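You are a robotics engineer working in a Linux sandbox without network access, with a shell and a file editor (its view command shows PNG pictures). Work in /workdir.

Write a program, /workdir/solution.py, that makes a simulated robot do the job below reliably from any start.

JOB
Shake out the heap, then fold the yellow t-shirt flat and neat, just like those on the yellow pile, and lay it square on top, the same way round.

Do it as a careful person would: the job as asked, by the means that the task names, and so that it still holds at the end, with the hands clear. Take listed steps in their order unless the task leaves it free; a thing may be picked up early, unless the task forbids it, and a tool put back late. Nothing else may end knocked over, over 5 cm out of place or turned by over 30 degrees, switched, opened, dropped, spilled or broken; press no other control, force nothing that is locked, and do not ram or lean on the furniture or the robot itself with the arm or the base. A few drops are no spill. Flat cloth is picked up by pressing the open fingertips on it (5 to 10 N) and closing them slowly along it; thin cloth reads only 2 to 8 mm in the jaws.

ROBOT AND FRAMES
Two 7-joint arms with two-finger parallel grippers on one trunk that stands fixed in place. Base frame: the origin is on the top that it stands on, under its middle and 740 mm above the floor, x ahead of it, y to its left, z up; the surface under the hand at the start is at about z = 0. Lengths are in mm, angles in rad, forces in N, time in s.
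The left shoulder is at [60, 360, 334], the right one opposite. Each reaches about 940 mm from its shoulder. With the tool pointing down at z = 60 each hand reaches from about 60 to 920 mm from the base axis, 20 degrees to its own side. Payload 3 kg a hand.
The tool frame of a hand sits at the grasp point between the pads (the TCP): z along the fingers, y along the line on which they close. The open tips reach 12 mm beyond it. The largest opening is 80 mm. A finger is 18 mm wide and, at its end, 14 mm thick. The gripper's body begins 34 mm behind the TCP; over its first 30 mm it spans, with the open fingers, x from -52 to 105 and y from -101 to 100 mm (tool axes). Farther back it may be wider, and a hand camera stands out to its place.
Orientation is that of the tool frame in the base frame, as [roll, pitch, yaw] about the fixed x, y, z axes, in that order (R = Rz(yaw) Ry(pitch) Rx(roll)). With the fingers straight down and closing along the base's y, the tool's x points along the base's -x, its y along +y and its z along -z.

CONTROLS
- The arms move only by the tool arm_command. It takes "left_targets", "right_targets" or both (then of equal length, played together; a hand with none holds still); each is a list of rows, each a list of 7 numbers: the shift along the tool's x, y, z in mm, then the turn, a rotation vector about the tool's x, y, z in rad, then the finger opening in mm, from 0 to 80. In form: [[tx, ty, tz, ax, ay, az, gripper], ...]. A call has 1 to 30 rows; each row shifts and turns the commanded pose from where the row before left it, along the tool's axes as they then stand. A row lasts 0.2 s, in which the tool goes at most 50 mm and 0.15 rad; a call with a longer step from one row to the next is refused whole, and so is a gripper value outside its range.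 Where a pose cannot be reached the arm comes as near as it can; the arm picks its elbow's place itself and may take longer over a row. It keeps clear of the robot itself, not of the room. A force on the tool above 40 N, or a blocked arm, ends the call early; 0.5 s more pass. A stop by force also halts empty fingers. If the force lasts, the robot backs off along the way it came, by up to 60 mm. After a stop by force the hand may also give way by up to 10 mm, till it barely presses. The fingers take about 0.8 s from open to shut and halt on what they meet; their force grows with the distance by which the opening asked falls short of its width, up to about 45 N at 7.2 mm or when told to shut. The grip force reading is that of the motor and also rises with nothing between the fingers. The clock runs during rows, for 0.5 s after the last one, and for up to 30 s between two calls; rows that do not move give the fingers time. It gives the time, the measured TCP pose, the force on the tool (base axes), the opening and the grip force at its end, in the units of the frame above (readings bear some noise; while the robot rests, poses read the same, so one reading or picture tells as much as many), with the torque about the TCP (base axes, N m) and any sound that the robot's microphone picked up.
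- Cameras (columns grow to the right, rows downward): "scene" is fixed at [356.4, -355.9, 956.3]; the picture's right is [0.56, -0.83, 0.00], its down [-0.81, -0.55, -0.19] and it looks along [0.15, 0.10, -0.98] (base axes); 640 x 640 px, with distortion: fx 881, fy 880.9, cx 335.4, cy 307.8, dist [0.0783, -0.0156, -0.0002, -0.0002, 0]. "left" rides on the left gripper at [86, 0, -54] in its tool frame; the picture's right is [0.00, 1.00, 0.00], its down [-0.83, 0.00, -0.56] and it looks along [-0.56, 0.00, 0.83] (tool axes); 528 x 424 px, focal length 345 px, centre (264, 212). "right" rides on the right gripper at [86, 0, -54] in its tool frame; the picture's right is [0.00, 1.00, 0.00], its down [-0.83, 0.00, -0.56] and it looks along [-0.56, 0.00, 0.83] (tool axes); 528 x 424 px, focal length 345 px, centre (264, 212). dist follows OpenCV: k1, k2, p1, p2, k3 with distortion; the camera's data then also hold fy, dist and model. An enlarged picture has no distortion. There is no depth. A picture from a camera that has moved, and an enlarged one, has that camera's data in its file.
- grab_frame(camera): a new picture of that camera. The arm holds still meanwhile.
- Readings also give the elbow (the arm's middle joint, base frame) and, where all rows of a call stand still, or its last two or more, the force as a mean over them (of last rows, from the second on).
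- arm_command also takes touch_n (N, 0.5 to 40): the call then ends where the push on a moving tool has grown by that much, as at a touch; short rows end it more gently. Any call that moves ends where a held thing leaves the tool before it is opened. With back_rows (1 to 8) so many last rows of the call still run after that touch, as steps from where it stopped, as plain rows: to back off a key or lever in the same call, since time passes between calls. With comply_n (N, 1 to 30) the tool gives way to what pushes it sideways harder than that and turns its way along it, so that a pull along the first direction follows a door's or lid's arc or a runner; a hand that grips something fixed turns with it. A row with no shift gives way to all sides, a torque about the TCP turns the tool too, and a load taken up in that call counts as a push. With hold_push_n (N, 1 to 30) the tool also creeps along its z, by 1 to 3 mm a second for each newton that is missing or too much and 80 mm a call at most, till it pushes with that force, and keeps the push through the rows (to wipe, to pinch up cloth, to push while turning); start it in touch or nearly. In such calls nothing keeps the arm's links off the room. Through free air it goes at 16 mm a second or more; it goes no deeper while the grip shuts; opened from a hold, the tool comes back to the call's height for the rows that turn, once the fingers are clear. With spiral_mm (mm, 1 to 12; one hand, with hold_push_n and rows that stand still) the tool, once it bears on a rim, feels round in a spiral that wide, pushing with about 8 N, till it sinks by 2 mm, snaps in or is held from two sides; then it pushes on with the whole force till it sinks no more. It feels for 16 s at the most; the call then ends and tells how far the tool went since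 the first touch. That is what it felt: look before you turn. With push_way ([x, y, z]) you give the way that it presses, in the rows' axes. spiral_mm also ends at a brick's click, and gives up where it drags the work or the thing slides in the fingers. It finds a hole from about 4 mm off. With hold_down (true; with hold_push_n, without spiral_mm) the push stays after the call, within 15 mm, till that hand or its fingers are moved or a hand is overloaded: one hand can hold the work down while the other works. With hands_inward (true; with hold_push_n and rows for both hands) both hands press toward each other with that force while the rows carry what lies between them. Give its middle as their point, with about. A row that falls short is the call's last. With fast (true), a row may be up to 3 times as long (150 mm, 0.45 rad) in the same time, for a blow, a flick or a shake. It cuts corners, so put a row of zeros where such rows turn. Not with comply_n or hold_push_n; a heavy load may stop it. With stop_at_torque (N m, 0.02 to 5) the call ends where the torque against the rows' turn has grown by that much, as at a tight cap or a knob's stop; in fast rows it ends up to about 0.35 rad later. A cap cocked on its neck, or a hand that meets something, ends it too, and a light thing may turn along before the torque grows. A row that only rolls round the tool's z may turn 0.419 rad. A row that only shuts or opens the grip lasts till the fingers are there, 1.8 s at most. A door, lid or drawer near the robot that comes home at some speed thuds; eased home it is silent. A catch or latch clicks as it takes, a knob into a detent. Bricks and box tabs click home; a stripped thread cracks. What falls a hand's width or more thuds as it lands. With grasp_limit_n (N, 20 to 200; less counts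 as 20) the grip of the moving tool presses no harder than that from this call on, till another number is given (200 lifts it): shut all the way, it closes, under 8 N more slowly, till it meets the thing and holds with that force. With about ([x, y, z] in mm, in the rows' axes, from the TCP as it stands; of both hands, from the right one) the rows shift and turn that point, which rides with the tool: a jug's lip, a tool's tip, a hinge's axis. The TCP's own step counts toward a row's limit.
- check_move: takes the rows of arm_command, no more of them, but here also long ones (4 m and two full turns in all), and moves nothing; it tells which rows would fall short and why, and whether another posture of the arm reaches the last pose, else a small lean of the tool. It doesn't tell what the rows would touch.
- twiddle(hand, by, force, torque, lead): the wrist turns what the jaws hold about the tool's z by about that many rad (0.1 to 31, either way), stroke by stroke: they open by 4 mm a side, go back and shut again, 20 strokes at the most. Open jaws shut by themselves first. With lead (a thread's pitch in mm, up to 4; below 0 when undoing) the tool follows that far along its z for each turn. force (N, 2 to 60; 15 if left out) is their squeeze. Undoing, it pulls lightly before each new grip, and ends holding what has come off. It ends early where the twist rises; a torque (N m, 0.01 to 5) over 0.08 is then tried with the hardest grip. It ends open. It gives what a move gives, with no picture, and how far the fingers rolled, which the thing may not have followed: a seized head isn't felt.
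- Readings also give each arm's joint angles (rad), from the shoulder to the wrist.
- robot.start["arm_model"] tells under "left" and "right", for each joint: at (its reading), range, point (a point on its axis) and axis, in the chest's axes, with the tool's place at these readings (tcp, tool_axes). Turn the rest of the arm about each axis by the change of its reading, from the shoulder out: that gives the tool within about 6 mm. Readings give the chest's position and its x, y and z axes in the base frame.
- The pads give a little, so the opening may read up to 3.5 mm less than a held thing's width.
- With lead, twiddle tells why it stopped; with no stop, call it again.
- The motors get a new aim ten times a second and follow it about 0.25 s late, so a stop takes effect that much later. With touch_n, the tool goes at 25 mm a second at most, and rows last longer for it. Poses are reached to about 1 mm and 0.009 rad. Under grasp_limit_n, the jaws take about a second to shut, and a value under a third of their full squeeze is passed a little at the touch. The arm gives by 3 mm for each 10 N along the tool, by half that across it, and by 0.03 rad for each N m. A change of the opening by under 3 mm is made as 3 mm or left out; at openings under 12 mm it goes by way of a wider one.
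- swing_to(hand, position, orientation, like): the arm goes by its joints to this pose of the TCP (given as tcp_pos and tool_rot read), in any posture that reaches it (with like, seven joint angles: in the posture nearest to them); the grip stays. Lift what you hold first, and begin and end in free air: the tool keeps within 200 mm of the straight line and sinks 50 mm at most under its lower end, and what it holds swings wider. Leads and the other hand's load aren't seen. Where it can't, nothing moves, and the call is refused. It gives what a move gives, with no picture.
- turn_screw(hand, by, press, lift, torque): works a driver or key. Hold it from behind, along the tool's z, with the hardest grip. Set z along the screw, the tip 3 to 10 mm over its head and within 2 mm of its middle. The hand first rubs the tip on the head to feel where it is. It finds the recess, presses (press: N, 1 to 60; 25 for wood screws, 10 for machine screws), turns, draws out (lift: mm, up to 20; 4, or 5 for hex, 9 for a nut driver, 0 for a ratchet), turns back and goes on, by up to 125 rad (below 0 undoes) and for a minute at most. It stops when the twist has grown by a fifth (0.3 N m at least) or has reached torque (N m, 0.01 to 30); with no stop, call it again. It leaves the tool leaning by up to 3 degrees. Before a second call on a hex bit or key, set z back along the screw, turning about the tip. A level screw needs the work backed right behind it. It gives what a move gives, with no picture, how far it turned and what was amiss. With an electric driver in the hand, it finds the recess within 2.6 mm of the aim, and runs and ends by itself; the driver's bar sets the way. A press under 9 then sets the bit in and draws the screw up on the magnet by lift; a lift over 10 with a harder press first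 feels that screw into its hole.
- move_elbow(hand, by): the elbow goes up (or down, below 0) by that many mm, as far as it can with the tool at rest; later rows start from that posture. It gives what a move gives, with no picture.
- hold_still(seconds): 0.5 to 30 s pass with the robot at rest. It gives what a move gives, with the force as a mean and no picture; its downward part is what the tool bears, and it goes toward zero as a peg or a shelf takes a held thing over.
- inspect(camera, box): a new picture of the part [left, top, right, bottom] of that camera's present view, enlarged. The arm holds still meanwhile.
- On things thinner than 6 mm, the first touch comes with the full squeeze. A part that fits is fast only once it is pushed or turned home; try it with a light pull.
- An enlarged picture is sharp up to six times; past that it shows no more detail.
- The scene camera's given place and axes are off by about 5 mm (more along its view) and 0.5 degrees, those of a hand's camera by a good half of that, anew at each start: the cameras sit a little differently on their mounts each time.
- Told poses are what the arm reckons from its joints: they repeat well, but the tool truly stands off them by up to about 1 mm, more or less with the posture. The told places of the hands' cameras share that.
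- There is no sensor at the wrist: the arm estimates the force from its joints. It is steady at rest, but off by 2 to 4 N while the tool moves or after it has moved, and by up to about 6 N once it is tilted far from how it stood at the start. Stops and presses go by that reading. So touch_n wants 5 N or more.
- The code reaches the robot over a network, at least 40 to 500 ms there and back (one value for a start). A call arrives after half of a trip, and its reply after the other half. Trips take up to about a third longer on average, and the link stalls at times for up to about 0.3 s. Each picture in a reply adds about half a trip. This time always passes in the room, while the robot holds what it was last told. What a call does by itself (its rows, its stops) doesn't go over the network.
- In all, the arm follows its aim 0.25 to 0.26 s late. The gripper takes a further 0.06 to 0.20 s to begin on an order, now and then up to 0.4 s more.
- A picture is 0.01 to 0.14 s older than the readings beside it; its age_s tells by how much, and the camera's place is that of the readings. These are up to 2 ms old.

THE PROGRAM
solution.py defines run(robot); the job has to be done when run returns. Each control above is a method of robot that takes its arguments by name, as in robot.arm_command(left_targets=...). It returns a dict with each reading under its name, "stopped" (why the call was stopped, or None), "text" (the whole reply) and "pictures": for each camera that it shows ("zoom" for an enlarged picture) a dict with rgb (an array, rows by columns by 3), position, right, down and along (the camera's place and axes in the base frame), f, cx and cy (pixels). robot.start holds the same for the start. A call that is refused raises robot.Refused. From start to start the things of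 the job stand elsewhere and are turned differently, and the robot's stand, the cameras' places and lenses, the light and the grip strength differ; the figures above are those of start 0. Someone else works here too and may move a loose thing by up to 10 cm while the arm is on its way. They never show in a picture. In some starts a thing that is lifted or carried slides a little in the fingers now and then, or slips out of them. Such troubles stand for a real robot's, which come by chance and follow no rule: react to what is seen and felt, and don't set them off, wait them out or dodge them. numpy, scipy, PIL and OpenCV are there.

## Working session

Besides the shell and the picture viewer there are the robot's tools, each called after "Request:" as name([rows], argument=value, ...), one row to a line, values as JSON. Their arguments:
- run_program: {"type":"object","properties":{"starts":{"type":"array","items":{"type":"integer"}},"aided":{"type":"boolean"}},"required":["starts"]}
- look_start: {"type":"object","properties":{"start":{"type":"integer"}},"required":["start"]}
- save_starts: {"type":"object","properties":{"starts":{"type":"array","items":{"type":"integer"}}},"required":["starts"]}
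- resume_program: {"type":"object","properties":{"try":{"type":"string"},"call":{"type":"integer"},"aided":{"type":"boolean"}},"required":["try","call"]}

Start 0 reads:
t: 0.0
left_tcp_pos: [645.8, -43.4, 270.0]
left_tool_rot: [3.141, 0.0, 3.141]
left_ft_force: [0.0, 0.0, 0.0]
left_wrist_torque: [0.0, 0.0, 0.0]
left_gripper_width: 80.0
left_grip_force: 0.1
left_joint angles: [0.595, 0.565, 0.012, 1.422, -0.007, 1.155, 0.607]
left_elbow: [257.1, 225.0, 557.0]
right_tcp_pos: [381.3, -573.0, 271.9]
right_tool_rot: [-3.142, 0.0, -3.14]
right_ft_force: [0.0, 0.0, 0.0]
right_wrist_torque: [0.0, 0.0, 0.0]
right_gripper_width: 80.0
right_grip_force: 0.1
right_joint angles: [-0.62, -0.419, 0.033, 2.669, 0.017, 0.89, -0.6]
right_elbow: [19.0, -327.2, 656.0]
chest position: [0.0, -0.0, 333.8]
chest axes: [[1.0, 0.0004, 0.0], [-0.0004, 1.0, 0.0], [0.0, 0.0, 1.0]]
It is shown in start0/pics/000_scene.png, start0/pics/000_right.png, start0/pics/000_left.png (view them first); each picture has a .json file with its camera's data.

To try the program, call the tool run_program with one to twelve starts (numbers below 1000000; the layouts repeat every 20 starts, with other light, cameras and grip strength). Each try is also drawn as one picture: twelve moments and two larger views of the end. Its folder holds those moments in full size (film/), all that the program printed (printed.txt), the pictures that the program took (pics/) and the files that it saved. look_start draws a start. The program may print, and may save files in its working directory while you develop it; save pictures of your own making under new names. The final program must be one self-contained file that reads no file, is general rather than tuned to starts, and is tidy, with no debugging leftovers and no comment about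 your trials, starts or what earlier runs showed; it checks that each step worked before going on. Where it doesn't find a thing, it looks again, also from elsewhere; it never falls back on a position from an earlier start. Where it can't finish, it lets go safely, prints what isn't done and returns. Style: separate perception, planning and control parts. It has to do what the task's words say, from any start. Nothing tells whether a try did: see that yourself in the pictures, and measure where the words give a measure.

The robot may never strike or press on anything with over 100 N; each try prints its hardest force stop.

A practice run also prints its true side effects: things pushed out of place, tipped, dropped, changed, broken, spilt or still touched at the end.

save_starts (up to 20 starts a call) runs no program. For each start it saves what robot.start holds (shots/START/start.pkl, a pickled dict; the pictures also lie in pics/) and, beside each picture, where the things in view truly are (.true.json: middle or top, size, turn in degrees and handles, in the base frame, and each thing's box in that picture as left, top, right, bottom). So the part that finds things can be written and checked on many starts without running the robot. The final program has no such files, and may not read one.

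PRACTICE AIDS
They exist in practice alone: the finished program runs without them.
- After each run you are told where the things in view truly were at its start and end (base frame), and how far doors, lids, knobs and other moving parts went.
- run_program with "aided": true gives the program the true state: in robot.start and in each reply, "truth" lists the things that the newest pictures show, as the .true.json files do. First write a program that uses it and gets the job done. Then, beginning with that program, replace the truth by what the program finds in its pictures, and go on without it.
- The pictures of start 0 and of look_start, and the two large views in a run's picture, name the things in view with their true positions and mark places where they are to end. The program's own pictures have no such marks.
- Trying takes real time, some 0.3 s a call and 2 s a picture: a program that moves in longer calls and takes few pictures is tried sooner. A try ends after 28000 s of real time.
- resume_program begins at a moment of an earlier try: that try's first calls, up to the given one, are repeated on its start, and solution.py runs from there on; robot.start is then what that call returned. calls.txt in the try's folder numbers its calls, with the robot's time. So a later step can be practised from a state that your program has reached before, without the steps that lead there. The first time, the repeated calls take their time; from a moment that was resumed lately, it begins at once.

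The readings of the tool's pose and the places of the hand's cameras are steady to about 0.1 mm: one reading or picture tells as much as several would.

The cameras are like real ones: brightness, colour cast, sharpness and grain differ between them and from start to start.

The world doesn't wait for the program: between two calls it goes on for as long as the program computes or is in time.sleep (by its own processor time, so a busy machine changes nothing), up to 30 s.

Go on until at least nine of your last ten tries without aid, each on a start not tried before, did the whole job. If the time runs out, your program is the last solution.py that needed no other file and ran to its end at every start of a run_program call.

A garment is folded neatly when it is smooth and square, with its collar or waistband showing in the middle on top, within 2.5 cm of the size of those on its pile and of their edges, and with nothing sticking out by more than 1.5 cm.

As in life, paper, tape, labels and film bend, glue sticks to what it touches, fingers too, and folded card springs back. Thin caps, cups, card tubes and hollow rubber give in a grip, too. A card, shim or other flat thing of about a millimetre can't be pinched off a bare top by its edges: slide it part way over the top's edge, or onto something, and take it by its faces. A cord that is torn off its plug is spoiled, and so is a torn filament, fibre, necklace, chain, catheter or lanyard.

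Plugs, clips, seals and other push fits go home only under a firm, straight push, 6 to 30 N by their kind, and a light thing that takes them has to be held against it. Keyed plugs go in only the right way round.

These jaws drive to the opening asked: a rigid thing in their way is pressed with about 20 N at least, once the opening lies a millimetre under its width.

```bash
cd /workdir; ls -laR . | head -50; cat start0/pics/*.json; nproc; free -g; python3 -c "import cv2, scipy, numpy; print(cv2.__version__, scipy.__version__, numpy.__version__)"
```

```text
.:
total 16
drwxr-xr-x  4 agent agent 4096 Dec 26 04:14 .
drwxr-xr-x 22 root  root  4096 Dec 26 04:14 ..
drwxr-xr-x  2 agent agent 4096 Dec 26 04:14 pics
drwxr-xr-x  3 agent agent 4096 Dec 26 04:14 start0

./pics:
total 8
drwxr-xr-x 2 agent agent 4096 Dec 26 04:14 .
drwxr-xr-x 4 agent agent 4096 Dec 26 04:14 ..

./start0:
total 12
drwxr-xr-x 3 agent agent 4096 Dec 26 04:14 .
drwxr-xr-x 4 agent agent 4096 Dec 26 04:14 ..
drwxr-xr-x 2 agent agent 4096 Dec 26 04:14 pics

./start0/pics:
total 1072
drwxr-xr-x 2 agent agent   4096 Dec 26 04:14 .
drwxr-xr-x 3 agent agent   4096 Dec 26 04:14 ..
-rw-r--r-- 1 agent agent    192 Jan  1  1970 000_left.json
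-rw-r--r-- 1 agent agent 219671 Jan  1  1970 000_left.png
-rw-r--r-- 1 agent agent    191 Jan  1  1970 000_right.json
-rw-r--r-- 1 agent agent 299259 Jan  1  1970 000_right.png
-rw-r--r-- 1 agent agent    276 Jan  1  1970 000_scene.json
-rw-r--r-- 1 agent agent 551397 Jan  1  1970 000_scene.png
{"position": [560.1, -43.4, 324.3], "right": [-0.0009, 1.0, 0.0003], "down": [0.8266, 0.0006, 0.5627], "along": [0.5627, 0.0007, -0.8266], "f": 344.6, "cx": 264.0, "cy": 212.0, "age_s": 0.019}{"position": [295.2, -573.0, 325.6], "right": [-0.002, 1.0, 0.0006], "down": [0.8263, 0.0014, 0.5633], "along": [0.5633, 0.0016, -0.8263], "f": 344.6, "cx": 264.0, "cy": 212.0, "age_s": 0.02}{"position": [356.4, -355.9, 956.3], "right": [0.5594, -0.8289, 0.0], "down": [-0.8144, -0.5495, -0.1867], "along": [0.1548, 0.1044, -0.9824], "f": 881.0, "cx": 335.4, "cy": 307.8, "fy": 880.9, "dist": [0.0783, -0.0156, -0.0002, -0.0002, 0], "model": "radial", "age_s": 0.028}2
               total        used        free      shared  buff/cache   available
Mem:               3           0           3           0           0           3
Swap:              0           0           0
4.12.0 1.16.1 2.3.5
```

View /workdir/start0/pics/000_scene.png

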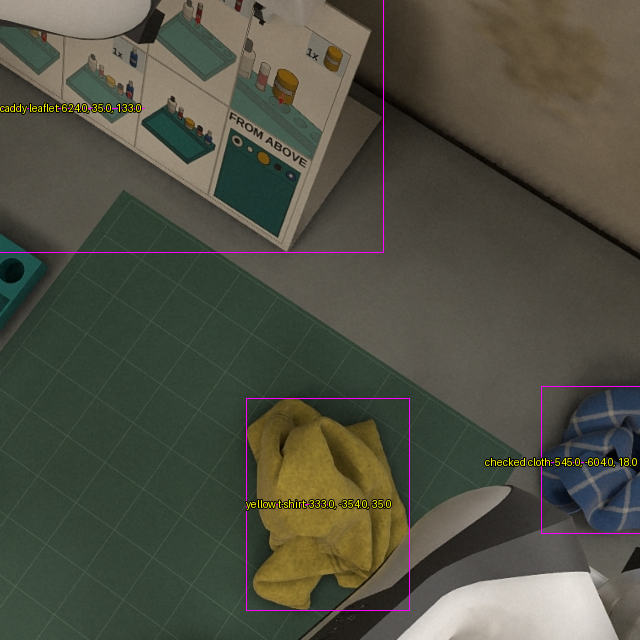

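View /workdir/start0/pics/000_right.png

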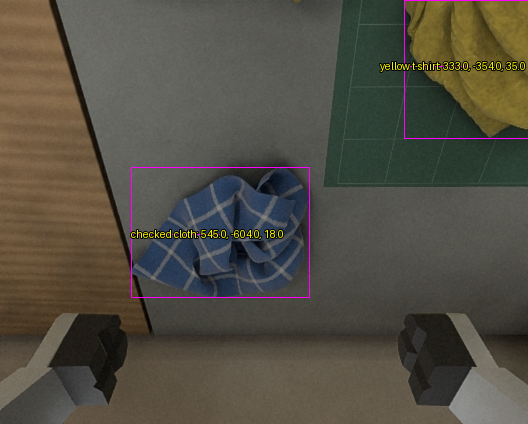

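View /workdir/start0/pics/000_left.png

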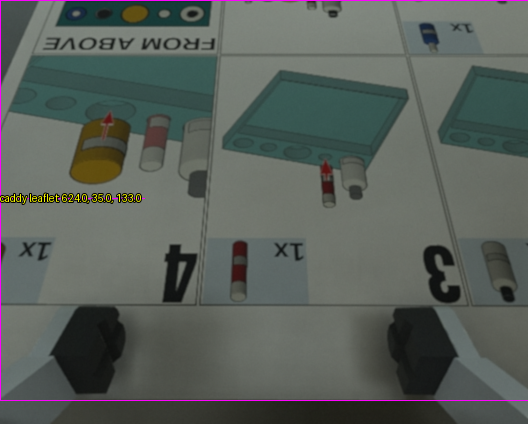

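Request:
save_starts(starts=[0,1,2,3,4,5,6,7,8,9,10,11,12,13,14,15,16,17,18,19])

```text
shots/0: start.pkl, pics/000_scene.true.json, pics/000_right.true.json, pics/000_left.true.json
shots/1: start.pkl, pics/000_scene.true.json, pics/000_right.true.json, pics/000_left.true.json
shots/2: start.pkl, pics/000_scene.true.json, pics/000_right.true.json, pics/000_left.true.json
shots/3: start.pkl, pics/000_scene.true.json, pics/000_right.true.json, pics/000_left.true.json
shots/4: start.pkl, pics/000_scene.true.json, pics/000_right.true.json, pics/000_left.true.json
shots/5: start.pkl, pics/000_scene.true.json, pics/000_right.true.json, pics/000_left.true.json
shots/6: start.pkl, pics/000_scene.true.json, pics/000_right.true.json, pics/000_left.true.json
shots/7: start.pkl, pics/000_scene.true.json, pics/000_right.true.json, pics/000_left.true.json
shots/8: start.pkl, pics/000_scene.true.json, pics/000_right.true.json, pics/000_left.true.json
shots/9: start.pkl, pics/000_scene.true.json, pics/000_right.true.json, pics/000_left.true.json
shots/10: start.pkl, pics/000_scene.true.json, pics/000_right.true.json, pics/000_left.true.json
shots/11: start.pkl, pics/000_scene.true.json, pics/000_right.true.json, pics/000_left.true.json
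shots/12: start.pkl, pics/000_scene.true.json, pics/000_right.true.json, pics/000_left.true.json
shots/13: start.pkl, pics/000_scene.true.json, pics/000_right.true.json, pics/000_left.true.json
shots/14: start.pkl, pics/000_scene.true.json, pics/000_right.true.json, pics/000_left.true.json
shots/15: start.pkl, pics/000_scene.true.json, pics/000_right.true.json, pics/000_left.true.json
shots/16: start.pkl, pics/000_scene.true.json, pics/000_right.true.json, pics/000_left.true.json
shots/17: start.pkl, pics/000_scene.true.json, pics/000_right.true.json, pics/000_left.true.json
shots/18: start.pkl, pics/000_scene.true.json, pics/000_right.true.json, pics/000_left.true.json
shots/19: start.pkl, pics/000_scene.true.json, pics/000_right.true.json, pics/000_left.true.json
```

Request:
look_start(start=1)

```text
t: 0.0
left_tcp_pos: [558.0, -45.9, 347.7]
left_tool_rot: [-3.141, -0.002, -3.14]
left_ft_force: [0.0, 0.0, 0.0]
left_wrist_torque: [0.0, 0.0, 0.0]
left_gripper_width: 80.0
left_grip_force: 0.0
left_joint angles: [0.623, 0.281, 0.07, 1.655, -0.019, 1.208, 0.698]
left_elbow: [192.0, 258.0, 615.0]
right_tcp_pos: [434.7, -516.4, 350.7]
right_tool_rot: [3.141, 0.0, -3.14]
right_ft_force: [0.0, 0.0, 0.0]
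right_wrist_torque: [0.0, 0.0, 0.0]
right_gripper_width: 80.0
right_grip_force: 0.1
right_joint angles: [-0.407, -0.449, 0.009, 2.48, 0.005, 1.11, -0.4]
right_elbow: [2.8, -334.8, 655.1]
chest position: [-0.1, -0.2, 334.0]
chest axes: [[1.0, 0.0004, 0.0], [-0.0004, 1.0, 0.0], [0.0, 0.0, 1.0]]
pictures: runs/002_start1/pics/000_scene.png, runs/002_start1/pics/000_right.png, runs/002_start1/pics/000_left.png
```

```bash
cd /workdir; ls shots/0 shots/0/pics; for i in 0 1; do cat shots/$i/pics/*.true.json; echo; done; python3 -c "
import pickle
d=pickle.load(open('shots/0/start.pkl','rb'))
for k,v in d.items():
    if k=='pictures':
        for c,p in v.items(): print(c,{a:(b if a!='rgb' else b.shape) for a,b in p.items()})
    else: print(k,repr(v))
"
```

```text
shots/0:
pics
start.pkl

shots/0/pics:
000_left.json
000_left.png
000_left.true.json
000_right.json
000_right.png
000_right.true.json
000_scene.json
000_scene.png
000_scene.true.json
{"time_s": 0.0, "things": [{"name": "yellow t-shirt", "centre": [333.0, -354.0, 35.0], "corners": [[214.0, -361.0, 11.0], [305.0, -461.0, 2.0], [426.0, -356.0, 7.0], [342.0, -251.0, 7.0]], "top_z": 117.0, "own_corners": [[377.0, -362.0, 1.0], [327.0, -382.0, 2.0], [218.0, -364.0, 1.0], [373.0, -297.0, 1.0]], "lies_open": 0.18, "neck": [304.0, -354.0, 56.0]}, {"name": "caddy leaflet", "centre": [624.0, 35.0, 133.0], "size": [420.0, 193.0, 265.0], "yaw": -90.0, "tilt": 0, "foot_top_z": [0.0, 265.0], "box": [0, 0, 528, 400]}, {"name": "checked cloth", "centre": [545.0, -604.0, 18.0], "corners": [[454.0, -569.0, 37.0], [600.0, -737.0, 6.0], [635.0, -626.0, 21.0], [499.0, -525.0, 8.0]], "top_z": 49.0, "own_corners": [[558.0, -573.0, 1.0], [454.0, -569.0, 37.0], [487.0, -541.0, 25.0], [600.0, -737.0, 6.0]], "lies_open": 0.3}]}{"time_s": 0.0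, "things": [{"name": "yellow t-shirt", "centre": [333.0, -354.0, 35.0], "corners": [[214.0, -361.0, 11.0], [305.0, -461.0, 2.0], [426.0, -356.0, 7.0], [342.0, -251.0, 7.0]], "top_z": 117.0, "own_corners": [[377.0, -362.0, 1.0], [327.0, -382.0, 2.0], [218.0, -364.0, 1.0], [373.0, -297.0, 1.0]], "lies_open": 0.18, "neck": [304.0, -354.0, 56.0], "box": [404, 0, 528, 138]}, {"name": "caddy leaflet", "centre": [624.0, 35.0, 133.0], "size": [420.0, 193.0, 265.0], "yaw": -90.0, "tilt": 0, "foot_top_z": [0.0, 265.0]}, {"name": "checked cloth", "centre": [545.0, -604.0, 18.0], "corners": [[454.0, -569.0, 37.0], [600.0, -737.0, 6.0], [635.0, -626.0, 21.0], [499.0, -525.0, 8.0]], "top_z": 49.0, "own_corners": [[558.0, -573.0, 1.0], [454.0, -569.0, 37.0], [487.0, -541.0, 25.0], [600.0, -737.0, 6.0]], "lies_open": 0.3, "box": [131, 167, 309, 297]}]}{"time_s": 0.0, "things": [{"name": "yellow t-shirt", "centre": [333.0, -354.0, 35.0], "corners": [[214.0, -361.0, 11.0], [305.0, -461.0, 2.0], [426.0, -356.0, 7.0], [342.0, -251.0, 7.0]], "top_z": 117.0, "own_corners": [[377.0, -362.0, 1.0], [327.0, -382.0, 2.0], [218.0, -364.0, 1.0], [373.0, -297.0, 1.0]], "lies_open": 0.18, "neck": [304.0, -354.0, 56.0], "box": [246, 398, 409, 610]}, {"name": "caddy leaflet", "centre": [624.0, 35.0, 133.0], "size": [420.0, 193.0, 265.0], "yaw": -90.0, "tilt": 0, "foot_top_z": [0.0, 265.0], "box": [-5, -33, 383, 252]}, {"name": "checked cloth", "centre": [545.0, -604.0, 18.0], "corners": [[454.0, -569.0, 37.0], [600.0, -737.0, 6.0], [635.0, -626.0, 21.0], [499.0, -525.0, 8.0]], "top_z": 49.0, "own_corners": [[558.0, -573.0, 1.0], [454.0, -569.0, 37.0], [487.0, -541.0, 25.0], [600.0, -737.0, 6.0]], "lies_open": 0.3, "box": [541, 386, 674, 533]}]}
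{"time_s": 0.0, "things": [{"name": "yellow t-shirt", "centre": [307.0, -355.0, 35.0], "corners": [[214.0, -354.0, 7.0], [298.0, -459.0, 7.0], [427.0, -349.0, 11.0], [336.0, -249.0, 2.0]], "top_z": 117.0, "own_corners": [[263.0, -348.0, 1.0], [313.0, -328.0, 2.0], [423.0, -345.0, 1.0], [268.0, -413.0, 1.0]], "lies_open": 0.18, "neck": [337.0, -355.0, 56.0]}, {"name": "caddy leaflet", "centre": [624.0, 35.0, 133.0], "size": [420.0, 193.0, 265.0], "yaw": -90.0, "tilt": 0, "foot_top_z": [0.0, 265.0], "box": [73, 39, 528, 352]}, {"name": "checked cloth", "centre": [545.0, -604.0, 18.0], "corners": [[454.0, -569.0, 37.0], [600.0, -737.0, 6.0], [635.0, -626.0, 21.0], [499.0, -525.0, 8.0]], "top_z": 49.0, "own_corners": [[558.0, -573.0, 1.0], [454.0, -569.0, 37.0], [487.0, -541.0, 25.0], [600.0, -737.0, 6.0]], "lies_open": 0.3}, {"name": "folded yellow t-shirt", "centre": [241.0, -606.0, 31.0], "size": [189.0, 229.0, 21.0], "yaw": -86.0, "tilt": 0, "foot_top_z": [21.0, 42.0]}, {"name": "folded yellow t-shirt", "centre": [254.0, -600.0, 10.0], "size": [189.0, 229.0, 21.0], "yaw": -89.0, "tilt": 0, "foot_top_z": [-2.0, 22.0]}]}{"time_s": 0.0, "things": [{"name": "yellow t-shirt", "centre": [307.0, -355.0, 35.0], "corners": [[214.0, -354.0, 7.0], [298.0, -459.0, 7.0], [427.0, -349.0, 11.0], [336.0, -249.0, 2.0]], "top_z": 117.0, "own_corners": [[263.0, -348.0, 1.0], [313.0, -328.0, 2.0], [423.0, -345.0, 1.0], [268.0, -413.0, 1.0]], "lies_open": 0.18, "neck": [337.0, -355.0, 56.0], "box": [402, 0, 506, 67]}, {"name": "caddy leaflet", "centre": [624.0, 35.0, 133.0], "size": [420.0, 193.0, 265.0], "yaw": -90.0, "tilt": 0, "foot_top_z": [0.0, 265.0], "box": [478, 156, 528, 263]}, {"name": "checked cloth", "centre": [545.0, -604.0, 18.0], "corners": [[454.0, -569.0, 37.0], [600.0, -737.0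, 6.0], [635.0, -626.0, 21.0], [499.0, -525.0, 8.0]], "top_z": 49.0, "own_corners": [[558.0, -573.0, 1.0], [454.0, -569.0, 37.0], [487.0, -541.0, 25.0], [600.0, -737.0, 6.0]], "lies_open": 0.3, "box": [96, 92, 255, 226]}, {"name": "folded yellow t-shirt", "centre": [241.0, -606.0, 31.0], "size": [189.0, 229.0, 21.0], "yaw": -86.0, "tilt": 0, "foot_top_z": [21.0, 42.0]}, {"name": "folded yellow t-shirt", "centre": [254.0, -600.0, 10.0], "size": [189.0, 229.0, 21.0], "yaw": -89.0, "tilt": 0, "foot_top_z": [-2.0, 22.0]}]}{"time_s": 0.0, "things": [{"name": "yellow t-shirt", "centre": [307.0, -355.0, 35.0], "corners": [[214.0, -354.0, 7.0], [298.0, -459.0, 7.0], [427.0, -349.0, 11.0], [336.0, -249.0, 2.0]], "top_z": 117.0, "own_corners": [[263.0, -348.0, 1.0], [313.0, -328.0, 2.0], [423.0, -345.0, 1.0], [268.0, -413.0, 1.0]], "lies_open": 0.18, "neck": [337.0, -355.0, 56.0], "box": [180, 395, 377, 584]}, {"name": "caddy leaflet", "centre": [624.0, 35.0, 133.0], "size": [420.0, 193.0, 265.0], "yaw": -90.0, "tilt": 0, "foot_top_z": [0.0, 265.0], "box": [503, 612, 658, 648]}, {"name": "checked cloth", "centre": [545.0, -604.0, 18.0], "corners": [[454.0, -569.0, 37.0], [600.0, -737.0, 6.0], [635.0, -626.0, 21.0], [499.0, -525.0, 8.0]], "top_z": 49.0, "own_corners": [[558.0, -573.0, 1.0], [454.0, -569.0, 37.0], [487.0, -541.0, 25.0], [600.0, -737.0, 6.0]], "lies_open": 0.3}, {"name": "folded yellow t-shirt", "centre": [241.0, -606.0, 31.0], "size": [189.0, 229.0, 21.0], "yaw": -86.0, "tilt": 0, "foot_top_z": [21.0, 42.0], "box": [8, 420, 124, 486]}, {"name": "folded yellow t-shirt", "centre": [254.0, -600.0, 10.0], "size": [189.0, 229.0, 21.0], "yaw": -89.0, "tilt": 0, "foot_top_z": [-2.0, 22.0], "box": [117, 443, 131, 472]}]}
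stopped None
text 't: 0.0\nleft_tcp_pos: [645.8, -43.4, 270.0]\nleft_tool_rot: [3.141, 0.0, 3.141]\nleft_ft_force: [0.0, 0.0, 0.0]\nleft_wrist_torque: [0.0, 0.0, 0.0]\nleft_gripper_width: 80.0\nleft_grip_force: 0.1\nleft_joint angles: [0.595, 0.565, 0.012, 1.422, -0.007, 1.155, 0.607]\nleft_elbow: [257.1, 225.0, 557.0]\nright_tcp_pos: [381.3, -573.0, 271.9]\nright_tool_rot: [-3.142, 0.0, -3.14]\nright_ft_force: [0.0, 0.0, 0.0]\nright_wrist_torque: [0.0, 0.0, 0.0]\nright_gripper_width: 80.0\nright_grip_force: 0.1\nright_joint angles: [-0.62, -0.419, 0.033, 2.669, 0.017, 0.89, -0.6]\nright_elbow: [19.0, -327.2, 656.0]\nchest position: [0.0, -0.0, 333.8]\nchest axes: [[1.0, 0.0004, 0.0], [-0.0004, 1.0, 0.0], [0.0, 0.0, 1.0]]'
t 0.0
left_tcp_pos [645.8, -43.4, 270.0]
left_tool_rot [3.141, 0.0, 3.141]
left_ft_force [0.0, 0.0, 0.0]
left_wrist_torque [0.0, 0.0, 0.0]
left_gripper_width 80.0
left_grip_force 0.1
left_joint angles [0.595, 0.565, 0.012, 1.422, -0.007, 1.155, 0.607]
left_elbow [257.1, 225.0, 557.0]
right_tcp_pos [381.3, -573.0, 271.9]
right_tool_rot [-3.142, 0.0, -3.14]
right_ft_force [0.0, 0.0, 0.0]
right_wrist_torque [0.0, 0.0, 0.0]
right_gripper_width 80.0
right_grip_force 0.1
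right_joint angles [-0.62, -0.419, 0.033, 2.669, 0.017, 0.89, -0.6]
right_elbow [19.0, -327.2, 656.0]
chest position [0.0, -0.0, 333.8]
chest axes [[1.0, 0.0004, 0.0], [-0.0004, 1.0, 0.0], [0.0, 0.0, 1.0]]
scene {'position': array([ 356.4, -355.9,  956.3]), 'right': array([ 0.5594, -0.8289,  0.    ]), 'down': array([-0.8144, -0.5495, -0.1867]), 'along': array([ 0.1548,  0.1044, -0.9824]), 'f': 881.0, 'cx': 335.4, 'cy': 307.8, 'fy': 880.9, 'dist': array([ 0.0783, -0.0156, -0.0002, -0.0002,  0.    ]), 'model': 'radial', 'age_s': 0.028, 'rgb': (640, 640, 3)}
right {'position': array([ 295.2, -573. ,  325.6]), 'right': array([-2.e-03,  1.e+00,  6.e-04]), 'down': array([0.8263, 0.0014, 0.5633]), 'along': array([ 0.5633,  0.0016, -0.8263]), 'f': 344.6, 'cx': 264.0, 'cy': 212.0, 'age_s': 0.02, 'rgb': (424, 528, 3)}
left {'position': array([560.1, -43.4, 324.3]), 'right': array([-9.e-04,  1.e+00,  3.e-04]), 'down': array([8.266e-01, 6.000e-04, 5.627e-01]), 'along': array([ 5.627e-01,  7.000e-04, -8.266e-01]), 'f': 344.6, 'cx': 264.0, 'cy': 212.0, 'age_s': 0.019, 'rgb': (424, 528, 3)}
arm_model {'left': {'at': [0.59463, 0.56496, 0.01152, 1.42157, -0.00663, 1.15506, 0.60737], 'range': [[-2.86234, 2.86234], [-1.72788, 1.72788], [-2.86234, 2.86234], [0.10472, 3.03687], [-2.86234, 2.86234], [-0.57596, 3.12414], [-3.64774, 2.07694]], 'point': [[60.0, 360.0, 0.0], [60.0, 360.0, 0.0], [200.1, 265.2, 266.9], [257.3, 225.4, 222.8], [573.5, 6.4, 143.2], [573.5, 6.4, 143.2], [645.8, -43.8, 36.2]], 'axis': [[0.0, 0.0, -1.0], [0.5603, 0.8283, 0.0], [-0.4434, 0.2999, -0.8446], [0.5683, 0.8228, -0.0061], [-0.7514, 0.5219, 0.4038], [0.5705, 0.8213, -0.0001], [0.0, 0.0, 1.0]], 'slides': [False, False, False, False, False, False, False], 'tcp': [645.8, -43.8, -63.8], 'tool_axes': [[-1.0, -0.0003,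 0.0], [-0.0003, 1.0, 0.0], [0.0, 0.0, -1.0]]}, 'right': {'at': [-0.61872, -0.41836, 0.03316, 2.66913, 0.01763, 0.89064, -0.60109], 'range': [[-2.86234, 2.86234], [-1.72788, 1.72788], [-2.86234, 2.86234], [0.10472, 3.03687], [-2.86234, 2.86234], [-0.57596, 3.12414], [-3.64774, 2.07694]], 'point': [[60.0, -360.0, 0.0], [60.0, -360.0, 0.0], [-44.6, -285.5, 288.8], [18.4, -327.0, 322.3], [308.5, -523.5, 144.9], [308.5, -523.5, 144.9], [381.2, -573.2, 37.9]], 'axis': [[0.0, 0.0, 1.0], [0.5801, 0.8146, 0.0], [-0.3309, 0.2356, 0.9138], [0.5551, 0.8317, -0.0134], [0.6419, -0.4386, -0.629], [0.5644, 0.8255, 0.0003], [0.0002, 0.0003, -1.0]], 'slides': [False, False, False, False, False, False, False], 'tcp': [381.2, -573.2, -62.1], 'tool_axes': [[-1.0, -0.0014, -0.0002], [-0.0014, 1.0, 0.0003], [0.0002, 0.0003, -1.0]]}}
```

```bash
cd /workdir; mkdir -p view; python3 -c "
import pickle,cv2,numpy as np
for g in range(2):
  ims=[]
  for s in range(g*10,g*10+10):
    d=pickle.load(open(f'shots/{s}/start.pkl','rb'))
    im=d['pictures']['scene']['rgb'][:,:,::-1].copy()
    print(s,im.shape,np.round(d['pictures']['scene']['position']),d['pictures']['scene']['along'],d['pictures']['scene']['f'],d['left_tcp_pos'],d['right_tcp_pos'],d.get('chest position'))
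    im=cv2.resize(im,(400,400),interpolation=cv2.INTER_AREA)
    cv2.putText(im,str(s),(5,25),0,0.9,(0,0,255),2)
    ims.append(im)
  cv2.imwrite(f'view/scenes{g}.png',np.vstack([np.hstack(ims[:5]),np.hstack(ims[5:])]))
"
```

```text
0 (640, 640, 3) [ 356. -356.  956.] [ 0.1548  0.1044 -0.9824] 881.0 [645.8, -43.4, 270.0] [381.3, -573.0, 271.9] [0.0, -0.0, 333.8]
1 (640, 640, 3) [ 580. -342.  962.] [-0.4323  0.0929 -0.8969] 881.0 [558.0, -45.9, 347.7] [434.7, -516.4, 350.7] [-0.1, -0.2, 334.0]
2 (640, 640, 3) [ 400. -186.  964.] [-0.2266 -0.0959 -0.9693] 881.0 [607.1, -53.9, 313.4] [304.4, -417.9, 352.3] [0.2, 0.0, 333.8]
3 (640, 640, 3) [ 558. -299.  904.] [-0.135  -0.0199 -0.9907] 881.0 [530.0, -40.7, 340.6] [344.8, -418.1, 324.1] [0.1, 0.1, 334.2]
4 (640, 640, 3) [ 239. -466.  878.] [ 0.3363  0.2578 -0.9058] 881.0 [573.2, -58.3, 283.4] [376.8, -556.4, 264.8] [-0.0, -0.2, 334.0]
5 (640, 640, 3) [ 550. -471.  959.] [-0.3914  0.2496 -0.8857] 881.0 [570.0, -44.0, 302.5] [410.4, -555.2, 327.9] [0.0, 0.1, 333.9]
6 (640, 640, 3) [ 388. -187.  938.] [-0.2136 -0.1053 -0.9712] 881.0 [484.2, -24.1, 281.8] [449.0, -472.0, 318.1] [0.1, -0.1, 334.0]
7 (640, 640, 3) [ 381. -159.  919.] [ 0.1412 -0.2148 -0.9664] 881.0 [484.6, -8.4, 295.4] [384.7, -421.7, 365.5] [-0.0, -0.1, 334.0]
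8 (640, 640, 3) [ 186. -226.  936.] [ 0.2057 -0.003  -0.9786] 881.0 [478.9, -75.8, 354.0] [412.1, -462.8, 345.3] [0.0, 0.0, 334.1]
9 (640, 640, 3) [ 399. -227.  941.] [ 0.1113 -0.1229 -0.9862] 881.0 [485.1, -11.6, 324.6] [392.9, -545.4, 287.5] [-0.2, -0.0, 334.1]
10 (640, 640, 3) [ 284. -275.  917.] [ 0.2705  0.0648 -0.9605] 881.0 [584.4, -71.9, 298.1] [402.5, -567.5, 328.4] [-0.0, -0.1, 334.0]
11 (640, 640, 3) [ 145. -190.  931.] [ 0.2398 -0.0059 -0.9708] 863.2 [479.7, -72.0, 369.0] [305.4, -451.7, 322.2] [-0.1, 0.2, 334.1]
12 (640, 640, 3) [ 557. -161.  934.] [-0.087  -0.193  -0.9773] 881.0 [558.1, -46.2, 275.5] [424.0, -554.1, 354.6] [0.1, 0.0, 334.2]
13 (640, 640, 3) [ 360. -123.  920.] [ 0.1718 -0.2662 -0.9485] 881.0 [642.9, -34.1, 279.7] [360.9, -502.5, 295.8] [-0.0, 0.1, 334.0]
14 (640, 640, 3) [ 588. -311.  908.] [-0.1672  0.0098 -0.9859] 881.0 [557.4, -50.3, 357.3] [386.2, -454.5, 311.9] [-0.1, -0.0, 334.0]
15 (640, 640, 3) [ 243. -427.  935.] [ 0.107   0.3244 -0.9399] 881.0 [587.2, -72.2, 264.4] [432.1, -483.2, 372.3] [0.0, 0.3, 333.8]
16 (640, 640, 3) [ 629. -162.  922.] [-0.1926 -0.1686 -0.9667] 881.0 [588.0, -40.8, 335.9] [421.0, -513.9, 281.2] [-0.2, -0.1, 334.1]
17 (640, 640, 3) [ 272. -284.  975.] [-0.0623  0.034  -0.9975] 881.0 [573.2, -63.3, 328.8] [456.7, -492.9, 311.6] [0.1, 0.1, 334.0]
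18 (640, 640, 3) [ 322. -152.  876.] [ 0.2404 -0.2575 -0.9359] 881.0 [594.2, -87.2, 290.6] [459.9, -489.8, 314.0] [-0.0, -0.0, 334.0]
19 (640, 640, 3) [ 373. -262.  909.] [ 0.1856  0.0028 -0.9826] 881.0 [546.5, -17.6, 267.2] [425.6, -495.5, 303.6] [-0.0, -0.0, 333.9]
```

View /workdir/view/scenes0.png

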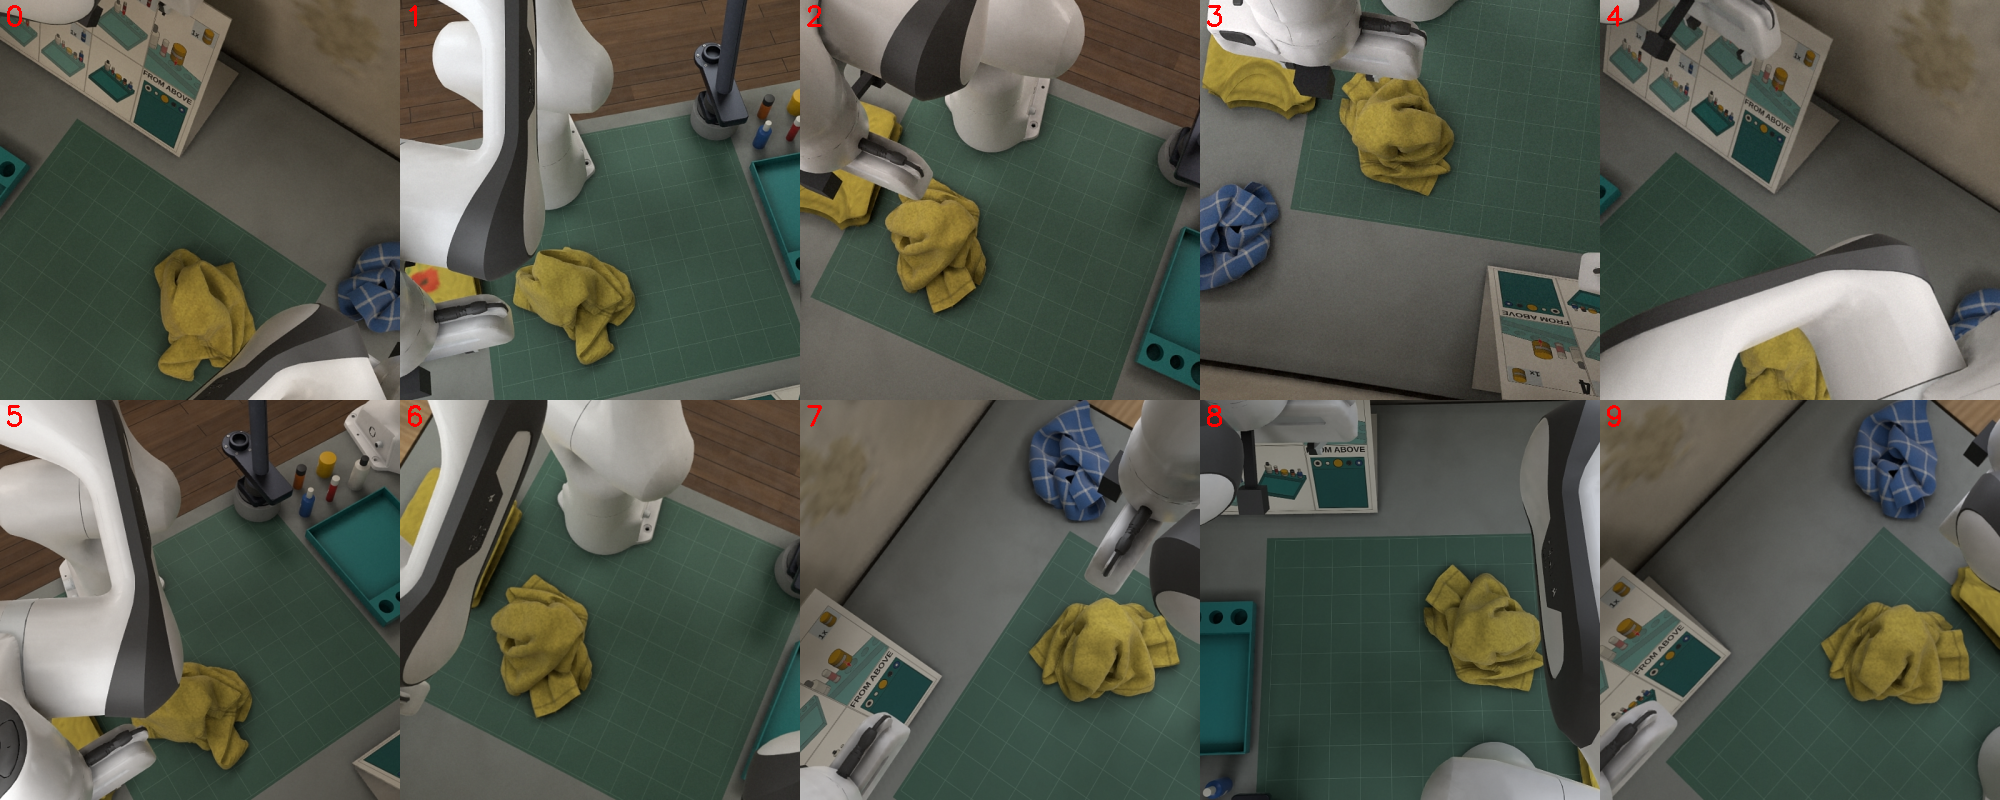

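View /workdir/view/scenes1.png

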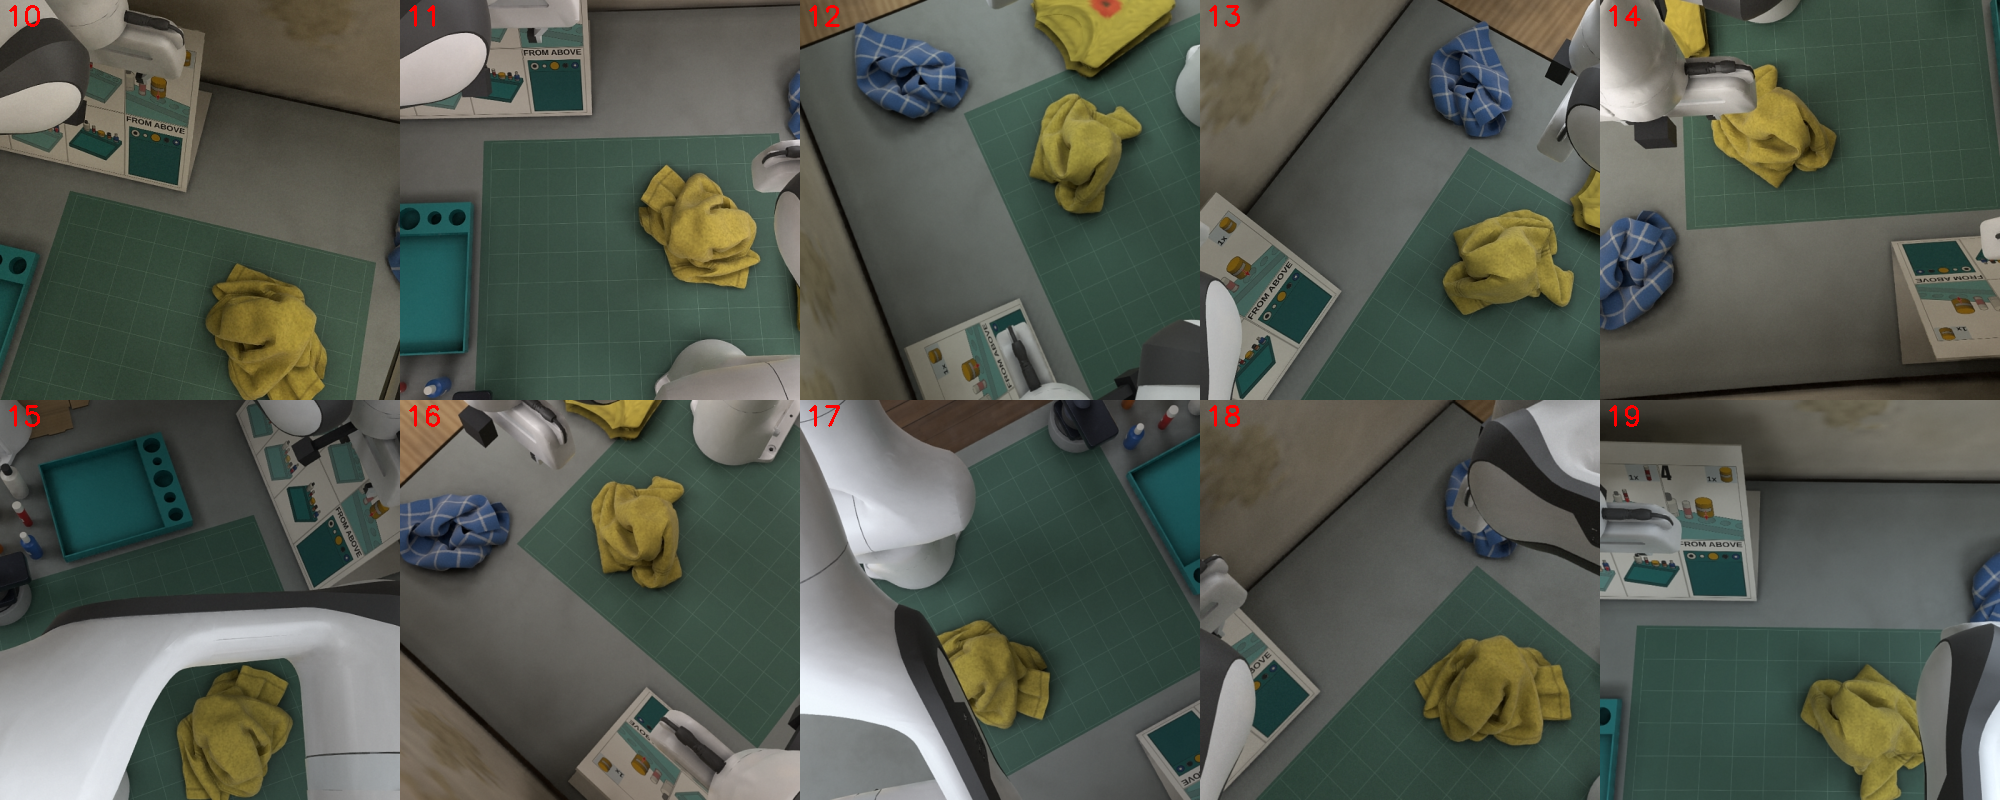

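```bash
cd /workdir; python3 -c "
import json
for s in range(20):
    d=json.load(open(f'shots/{s}/pics/000_scene.true.json'))
    print('---',s)
    for t in d['things']:
        if t['name']=='yellow t-shirt': print('  ',t['name'],t['centre'],t['top_z'],t['lies_open'],t['neck'],t['own_corners'])
        elif t['name'] in ('caddy leaflet','checked cloth'): print('  ',t['name'],t['centre'],end='')
        else: print('  ',t['name'],t['centre'],t.get('size'),t.get('yaw'),t.get('foot_top_z'))
    print()
"
```

```text
--- 0
   yellow t-shirt [333.0, -354.0, 35.0] 117.0 0.18 [304.0, -354.0, 56.0] [[377.0, -362.0, 1.0], [327.0, -382.0, 2.0], [218.0, -364.0, 1.0], [373.0, -297.0, 1.0]]
   caddy leaflet [624.0, 35.0, 133.0]   checked cloth [545.0, -604.0, 18.0]
--- 1
   yellow t-shirt [307.0, -355.0, 35.0] 117.0 0.18 [337.0, -355.0, 56.0] [[263.0, -348.0, 1.0], [313.0, -328.0, 2.0], [423.0, -345.0, 1.0], [268.0, -413.0, 1.0]]
   caddy leaflet [624.0, 35.0, 133.0]   checked cloth [545.0, -604.0, 18.0]   folded yellow t-shirt [241.0, -606.0, 31.0] [189.0, 229.0, 21.0] -86.0 [21.0, 42.0]
   folded yellow t-shirt [254.0, -600.0, 10.0] [189.0, 229.0, 21.0] -89.0 [-2.0, 22.0]

--- 2
   yellow t-shirt [311.0, -352.0, 32.0] 111.0 0.2 [333.0, -268.0, 5.0] [[316.0, -431.0, 1.0], [307.0, -359.0, 1.0], [409.0, -302.0, 1.0], [234.0, -407.0, 1.0]]
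   caddy leaflet [624.0, 35.0, 133.0]   folded yellow t-shirt [252.0, -580.0, 31.0] [189.0, 229.0, 21.0] -83.0 [21.0, 42.0]
   folded yellow t-shirt [264.0, -570.0, 10.0] [189.0, 229.0, 21.0] -86.0 [-2.0, 22.0]

--- 3
   yellow t-shirt [329.0, -358.0, 32.0] 111.0 0.2 [307.0, -442.0, 5.0] [[325.0, -279.0, 1.0], [334.0, -351.0, 1.0], [231.0, -407.0, 1.0], [406.0, -303.0, 1.0]]
   caddy leaflet [624.0, 35.0, 133.0]   folded yellow t-shirt [220.0, -592.0, 31.0] [189.0, 229.0, 21.0] -90.0 [21.0, 42.0]
   folded yellow t-shirt [230.0, -589.0, 10.0] [189.0, 229.0, 21.0] -92.0 [-2.0, 22.0]
   checked cloth [545.0, -604.0, 18.0]
--- 4
   yellow t-shirt [333.0, -354.0, 35.0] 117.0 0.18 [304.0, -354.0, 56.0] [[377.0, -362.0, 1.0], [327.0, -382.0, 2.0], [218.0, -364.0, 1.0], [373.0, -297.0, 1.0]]
   caddy leaflet [624.0, 35.0, 133.0]   checked cloth [545.0, -604.0, 18.0]   teal caddy [245.0, 135.0, 13.0] [204.0, 244.0, 26.0] -90.0 [0.0, 26.0]

--- 5
   yellow t-shirt [307.0, -355.0, 35.0] 117.0 0.18 [337.0, -355.0, 56.0] [[263.0, -348.0, 1.0], [313.0, -328.0, 2.0], [423.0, -345.0, 1.0], [268.0, -413.0, 1.0]]
   caddy leaflet [624.0, 35.0, 133.0]   folded yellow t-shirt [251.0, -597.0, 31.0] [189.0, 229.0, 21.0] -90.0 [21.0, 42.0]
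   checked cloth [545.0, -604.0, 18.0]   folded yellow t-shirt [261.0, -594.0, 10.0] [189.0, 229.0, 21.0] -93.0 [-2.0, 22.0]

--- 6
   yellow t-shirt [311.0, -352.0, 32.0] 111.0 0.2 [333.0, -268.0, 5.0] [[316.0, -431.0, 1.0], [307.0, -359.0, 1.0], [409.0, -302.0, 1.0], [234.0, -407.0, 1.0]]
   caddy leaflet [624.0, 35.0, 133.0]   checked cloth [545.0, -604.0, 18.0]   teal caddy [245.0, 135.0, 13.0] [204.0, 244.0, 26.0] -90.0 [0.0, 26.0]
   folded yellow t-shirt [220.0, -582.0, 31.0] [189.0, 229.0, 21.0] -87.0 [21.0, 42.0]
   folded yellow t-shirt [231.0, -576.0, 10.0] [189.0, 229.0, 21.0] -89.0 [-2.0, 22.0]

--- 7
   yellow t-shirt [329.0, -358.0, 32.0] 111.0 0.2 [307.0, -442.0, 5.0] [[325.0, -279.0, 1.0], [334.0, -351.0, 1.0], [231.0, -407.0, 1.0], [406.0, -303.0, 1.0]]
   caddy leaflet [624.0, 35.0, 133.0]   checked cloth [545.0, -604.0, 18.0]
--- 8
   yellow t-shirt [311.0, -352.0, 32.0] 111.0 0.2 [333.0, -268.0, 5.0] [[316.0, -431.0, 1.0], [307.0, -359.0, 1.0], [409.0, -302.0, 1.0], [234.0, -407.0, 1.0]]
   caddy leaflet [624.0, 35.0, 133.0]   checked cloth [545.0, -604.0, 18.0]
--- 9
   yellow t-shirt [329.0, -358.0, 32.0] 111.0 0.2 [307.0, -442.0, 5.0] [[325.0, -279.0, 1.0], [334.0, -351.0, 1.0], [231.0, -407.0, 1.0], [406.0, -303.0, 1.0]]
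   caddy leaflet [624.0, 35.0, 133.0]   folded yellow t-shirt [219.0, -573.0, 31.0] [189.0, 229.0, 21.0] -98.0 [21.0, 42.0]
   checked cloth [545.0, -604.0, 18.0]   folded yellow t-shirt [229.0, -576.0, 10.0] [189.0, 229.0, 21.0] -101.0 [-2.0, 22.0]

--- 10
   yellow t-shirt [329.0, -358.0, 32.0] 111.0 0.2 [307.0, -442.0, 5.0] [[325.0, -279.0, 1.0], [334.0, -351.0, 1.0], [231.0, -407.0, 1.0], [406.0, -303.0, 1.0]]
   caddy leaflet [624.0, 35.0, 133.0]   checked cloth [545.0, -604.0, 18.0]
--- 11
   yellow t-shirt [311.0, -352.0, 32.0] 111.0 0.2 [333.0, -268.0, 5.0] [[315.0, -431.0, 1.0], [306.0, -359.0, 1.0], [409.0, -303.0, 1.0], [234.0, -407.0, 1.0]]
   caddy leaflet [624.0, 35.0, 133.0]   folded yellow t-shirt [230.0, -600.0, 31.0] [189.0, 229.0, 21.0] -94.0 [21.0, 42.0]
   folded yellow t-shirt [240.0, -600.0, 10.0] [189.0, 229.0, 21.0] -96.0 [-2.0, 22.0]
   checked cloth [545.0, -605.0, 18.0]
--- 12
   yellow t-shirt [333.0, -354.0, 35.0] 117.0 0.18 [304.0, -354.0, 56.0] [[377.0, -362.0, 1.0], [327.0, -382.0, 2.0], [218.0, -364.0, 1.0], [373.0, -297.0, 1.0]]
   caddy leaflet [624.0, 35.0, 133.0]   checked cloth [545.0, -604.0, 18.0]   folded yellow t-shirt [181.0, -586.0, 31.0] [189.0, 229.0, 21.0] -78.0 [21.0, 42.0]
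   folded yellow t-shirt [191.0, -574.0, 10.0] [189.0, 229.0, 21.0] -80.0 [-2.0, 22.0]

--- 13
   yellow t-shirt [333.0, -354.0, 35.0] 117.0 0.18 [303.0, -354.0, 56.0] [[377.0, -362.0, 1.0], [327.0, -382.0, 2.0], [218.0, -364.0, 1.0], [373.0, -297.0, 1.0]]
   caddy leaflet [624.0, 35.0, 133.0]   folded yellow t-shirt [181.0, -582.0, 31.0] [189.0, 229.0, 21.0] -84.0 [21.0, 42.0]
   folded yellow t-shirt [192.0, -573.0, 10.0] [189.0, 229.0, 21.0] -86.0 [-2.0, 22.0]
   checked cloth [545.0, -604.0, 18.0]
--- 14
   yellow t-shirt [333.0, -354.0, 35.0] 117.0 0.18 [304.0, -354.0, 56.0] [[377.0, -362.0, 1.0], [327.0, -382.0, 2.0], [218.0, -364.0, 1.0], [373.0, -297.0, 1.0]]
   caddy leaflet [624.0, 35.0, 133.0]   checked cloth [545.0, -604.0, 18.0]   folded yellow t-shirt [102.0, -556.0, 31.0] [189.0, 229.0, 21.0] -87.0 [21.0, 42.0]
   folded yellow t-shirt [114.0, -550.0, 10.0] [189.0, 229.0, 21.0] -89.0 [-2.0, 22.0]

--- 15
   yellow t-shirt [311.0, -352.0, 32.0] 111.0 0.2 [333.0, -268.0, 5.0] [[316.0, -431.0, 1.0], [307.0, -359.0, 1.0], [409.0, -302.0, 1.0], [234.0, -407.0, 1.0]]
   caddy leaflet [624.0, 35.0, 133.0]   checked cloth [545.0, -604.0, 18.0]
--- 16
   yellow t-shirt [333.0, -354.0, 35.0] 117.0 0.18 [304.0, -354.0, 56.0] [[377.0, -362.0, 1.0], [327.0, -382.0, 2.0], [218.0, -364.0, 1.0], [373.0, -297.0, 1.0]]
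   caddy leaflet [624.0, 35.0, 133.0]   checked cloth [545.0, -604.0, 18.0]   folded yellow t-shirt [115.0, -586.0, 31.0] [189.0, 229.0, 21.0] -82.0 [21.0, 42.0]
   folded yellow t-shirt [126.0, -576.0, 10.0] [189.0, 229.0, 21.0] -84.0 [-2.0, 22.0]

--- 17
   yellow t-shirt [311.0, -352.0, 32.0] 111.0 0.2 [333.0, -268.0, 5.0] [[316.0, -431.0, 1.0], [307.0, -359.0, 1.0], [409.0, -302.0, 1.0], [234.0, -407.0, 1.0]]
   caddy leaflet [624.0, 35.0, 133.0]   checked cloth [545.0, -604.0, 18.0]
--- 18
   yellow t-shirt [329.0, -358.0, 32.0] 111.0 0.2 [307.0, -442.0, 5.0] [[325.0, -279.0, 1.0], [334.0, -351.0, 1.0], [231.0, -407.0, 1.0], [406.0, -303.0, 1.0]]
   caddy leaflet [624.0, 35.0, 133.0]   checked cloth [545.0, -604.0, 18.0]
--- 19
   yellow t-shirt [333.0, -354.0, 35.0] 117.0 0.18 [304.0, -354.0, 56.0] [[377.0, -362.0, 1.0], [327.0, -382.0, 2.0], [218.0, -364.0, 1.0], [373.0, -297.0, 1.0]]
   caddy leaflet [624.0, 35.0, 133.0]   checked cloth [545.0, -604.0, 18.0]   teal caddy [245.0, 135.0, 13.0] [204.0, 244.0, 26.0] -90.0 [0.0, 26.0]
   folded yellow t-shirt [124.0, -587.0, 31.0] [189.0, 229.0, 21.0] -95.0 [21.0, 42.0]
   folded yellow t-shirt [134.0, -589.0, 10.0] [189.0, 229.0, 21.0] -97.0 [-2.0, 22.0]
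```

```bash
cd /workdir; cat > tools.py <<'EOF'
import pickle,cv2,json,numpy as np
def load(path):
    p=json.load(open(path.replace('.png','.json')))
    p={k:(np.array(v) if isinstance(v,list) else v) for k,v in p.items()}
    p['rgb']=cv2.imread(path)[:,:,::-1].copy()
    return p
def project(p,P):
    d=np.asarray(P,float)-p['position']
    z=d@p['along']; x=d@p['right']/z; y=d@p['down']/z
    if 'dist' in p:
        k1,k2,p1,p2,k3=p['dist']; r2=x*x+y*y
        s=1+k1*r2+k2*r2*r2+k3*r2**3
        x,y=x*s+2*p1*x*y+p2*(r2+2*x*x), y*s+p1*(r2+2*y*y)+2*p2*x*y
        z=np.where(r2>1,-1,z)
    return p['cx']+p['f']*x, p['cy']+p.get('fy',p['f'])*y, z
def ortho(p,x0=-100,x1=800,y0=-850,y1=450,z=0,s=1.0):
    xs=np.arange(x1,x0,-s); ys=np.arange(y1,y0,-s)
    X,Y=np.meshgrid(xs,ys,indexing='ij')
    u,v,d=project(p,np.dstack([X,Y,np.full_like(X,z)]))
    h,w=p['rgb'].shape[:2]
    ok=(d>0)&(u>=0)&(u<w-1)&(v>=0)&(v<h-1)
    im=cv2.remap(p['rgb'],u.astype('f4'),v.astype('f4'),cv2.INTER_LINEAR)
    im[~ok]=0
    return im,ok
def grid(im,x1=800,y1=450,s=1.0,step=100):
    im=im.copy();h,w=im.shape[:2]
    for x in range(-1000,1500,step):
        r=int((x1-x)/s)
        if 0<=r<h: cv2.line(im,(0,r),(w,r),(255,255,255),1) if False else None; cv2.putText(im,str(x),(2,r+4),0,0.45,(255,80,80),1)
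        for y in range(-1500,1500,step):
            c=int((y1-y)/s)
            if 0<=r<h and 0<=c<w: cv2.drawMarker(im,(c,r),(255,80,80),cv2.MARKER_CROSS,7,1)
    for y in range(-1500,1500,step):
        c=int((y1-y)/s)
        if 0<=c<w: cv2.putText(im,str(y),(c-15,12),0,0.45,(255,80,80),1)
    return im
def save(n,im): cv2.imwrite(n,im[:,:,::-1])
EOF
python3 -c "
from tools import *
L=[]
for s in range(20):
    d=pickle.load(open(f'shots/{s}/start.pkl','rb'))
    im,ok=ortho(d['pictures']['scene'])
    a=im.astype('f2'); a[~ok]=np.nan; L.append(a)
m=np.stack([np.nanmedian(np.stack([l[:,:,c] for l in L]).astype('f4'),0) for c in range(3)],2)
save('view/map.png',grid(np.clip(np.nan_to_num(m)*1.4,0,255).astype('u1')))
" 2>/dev/null
```

```text
(no output)
```

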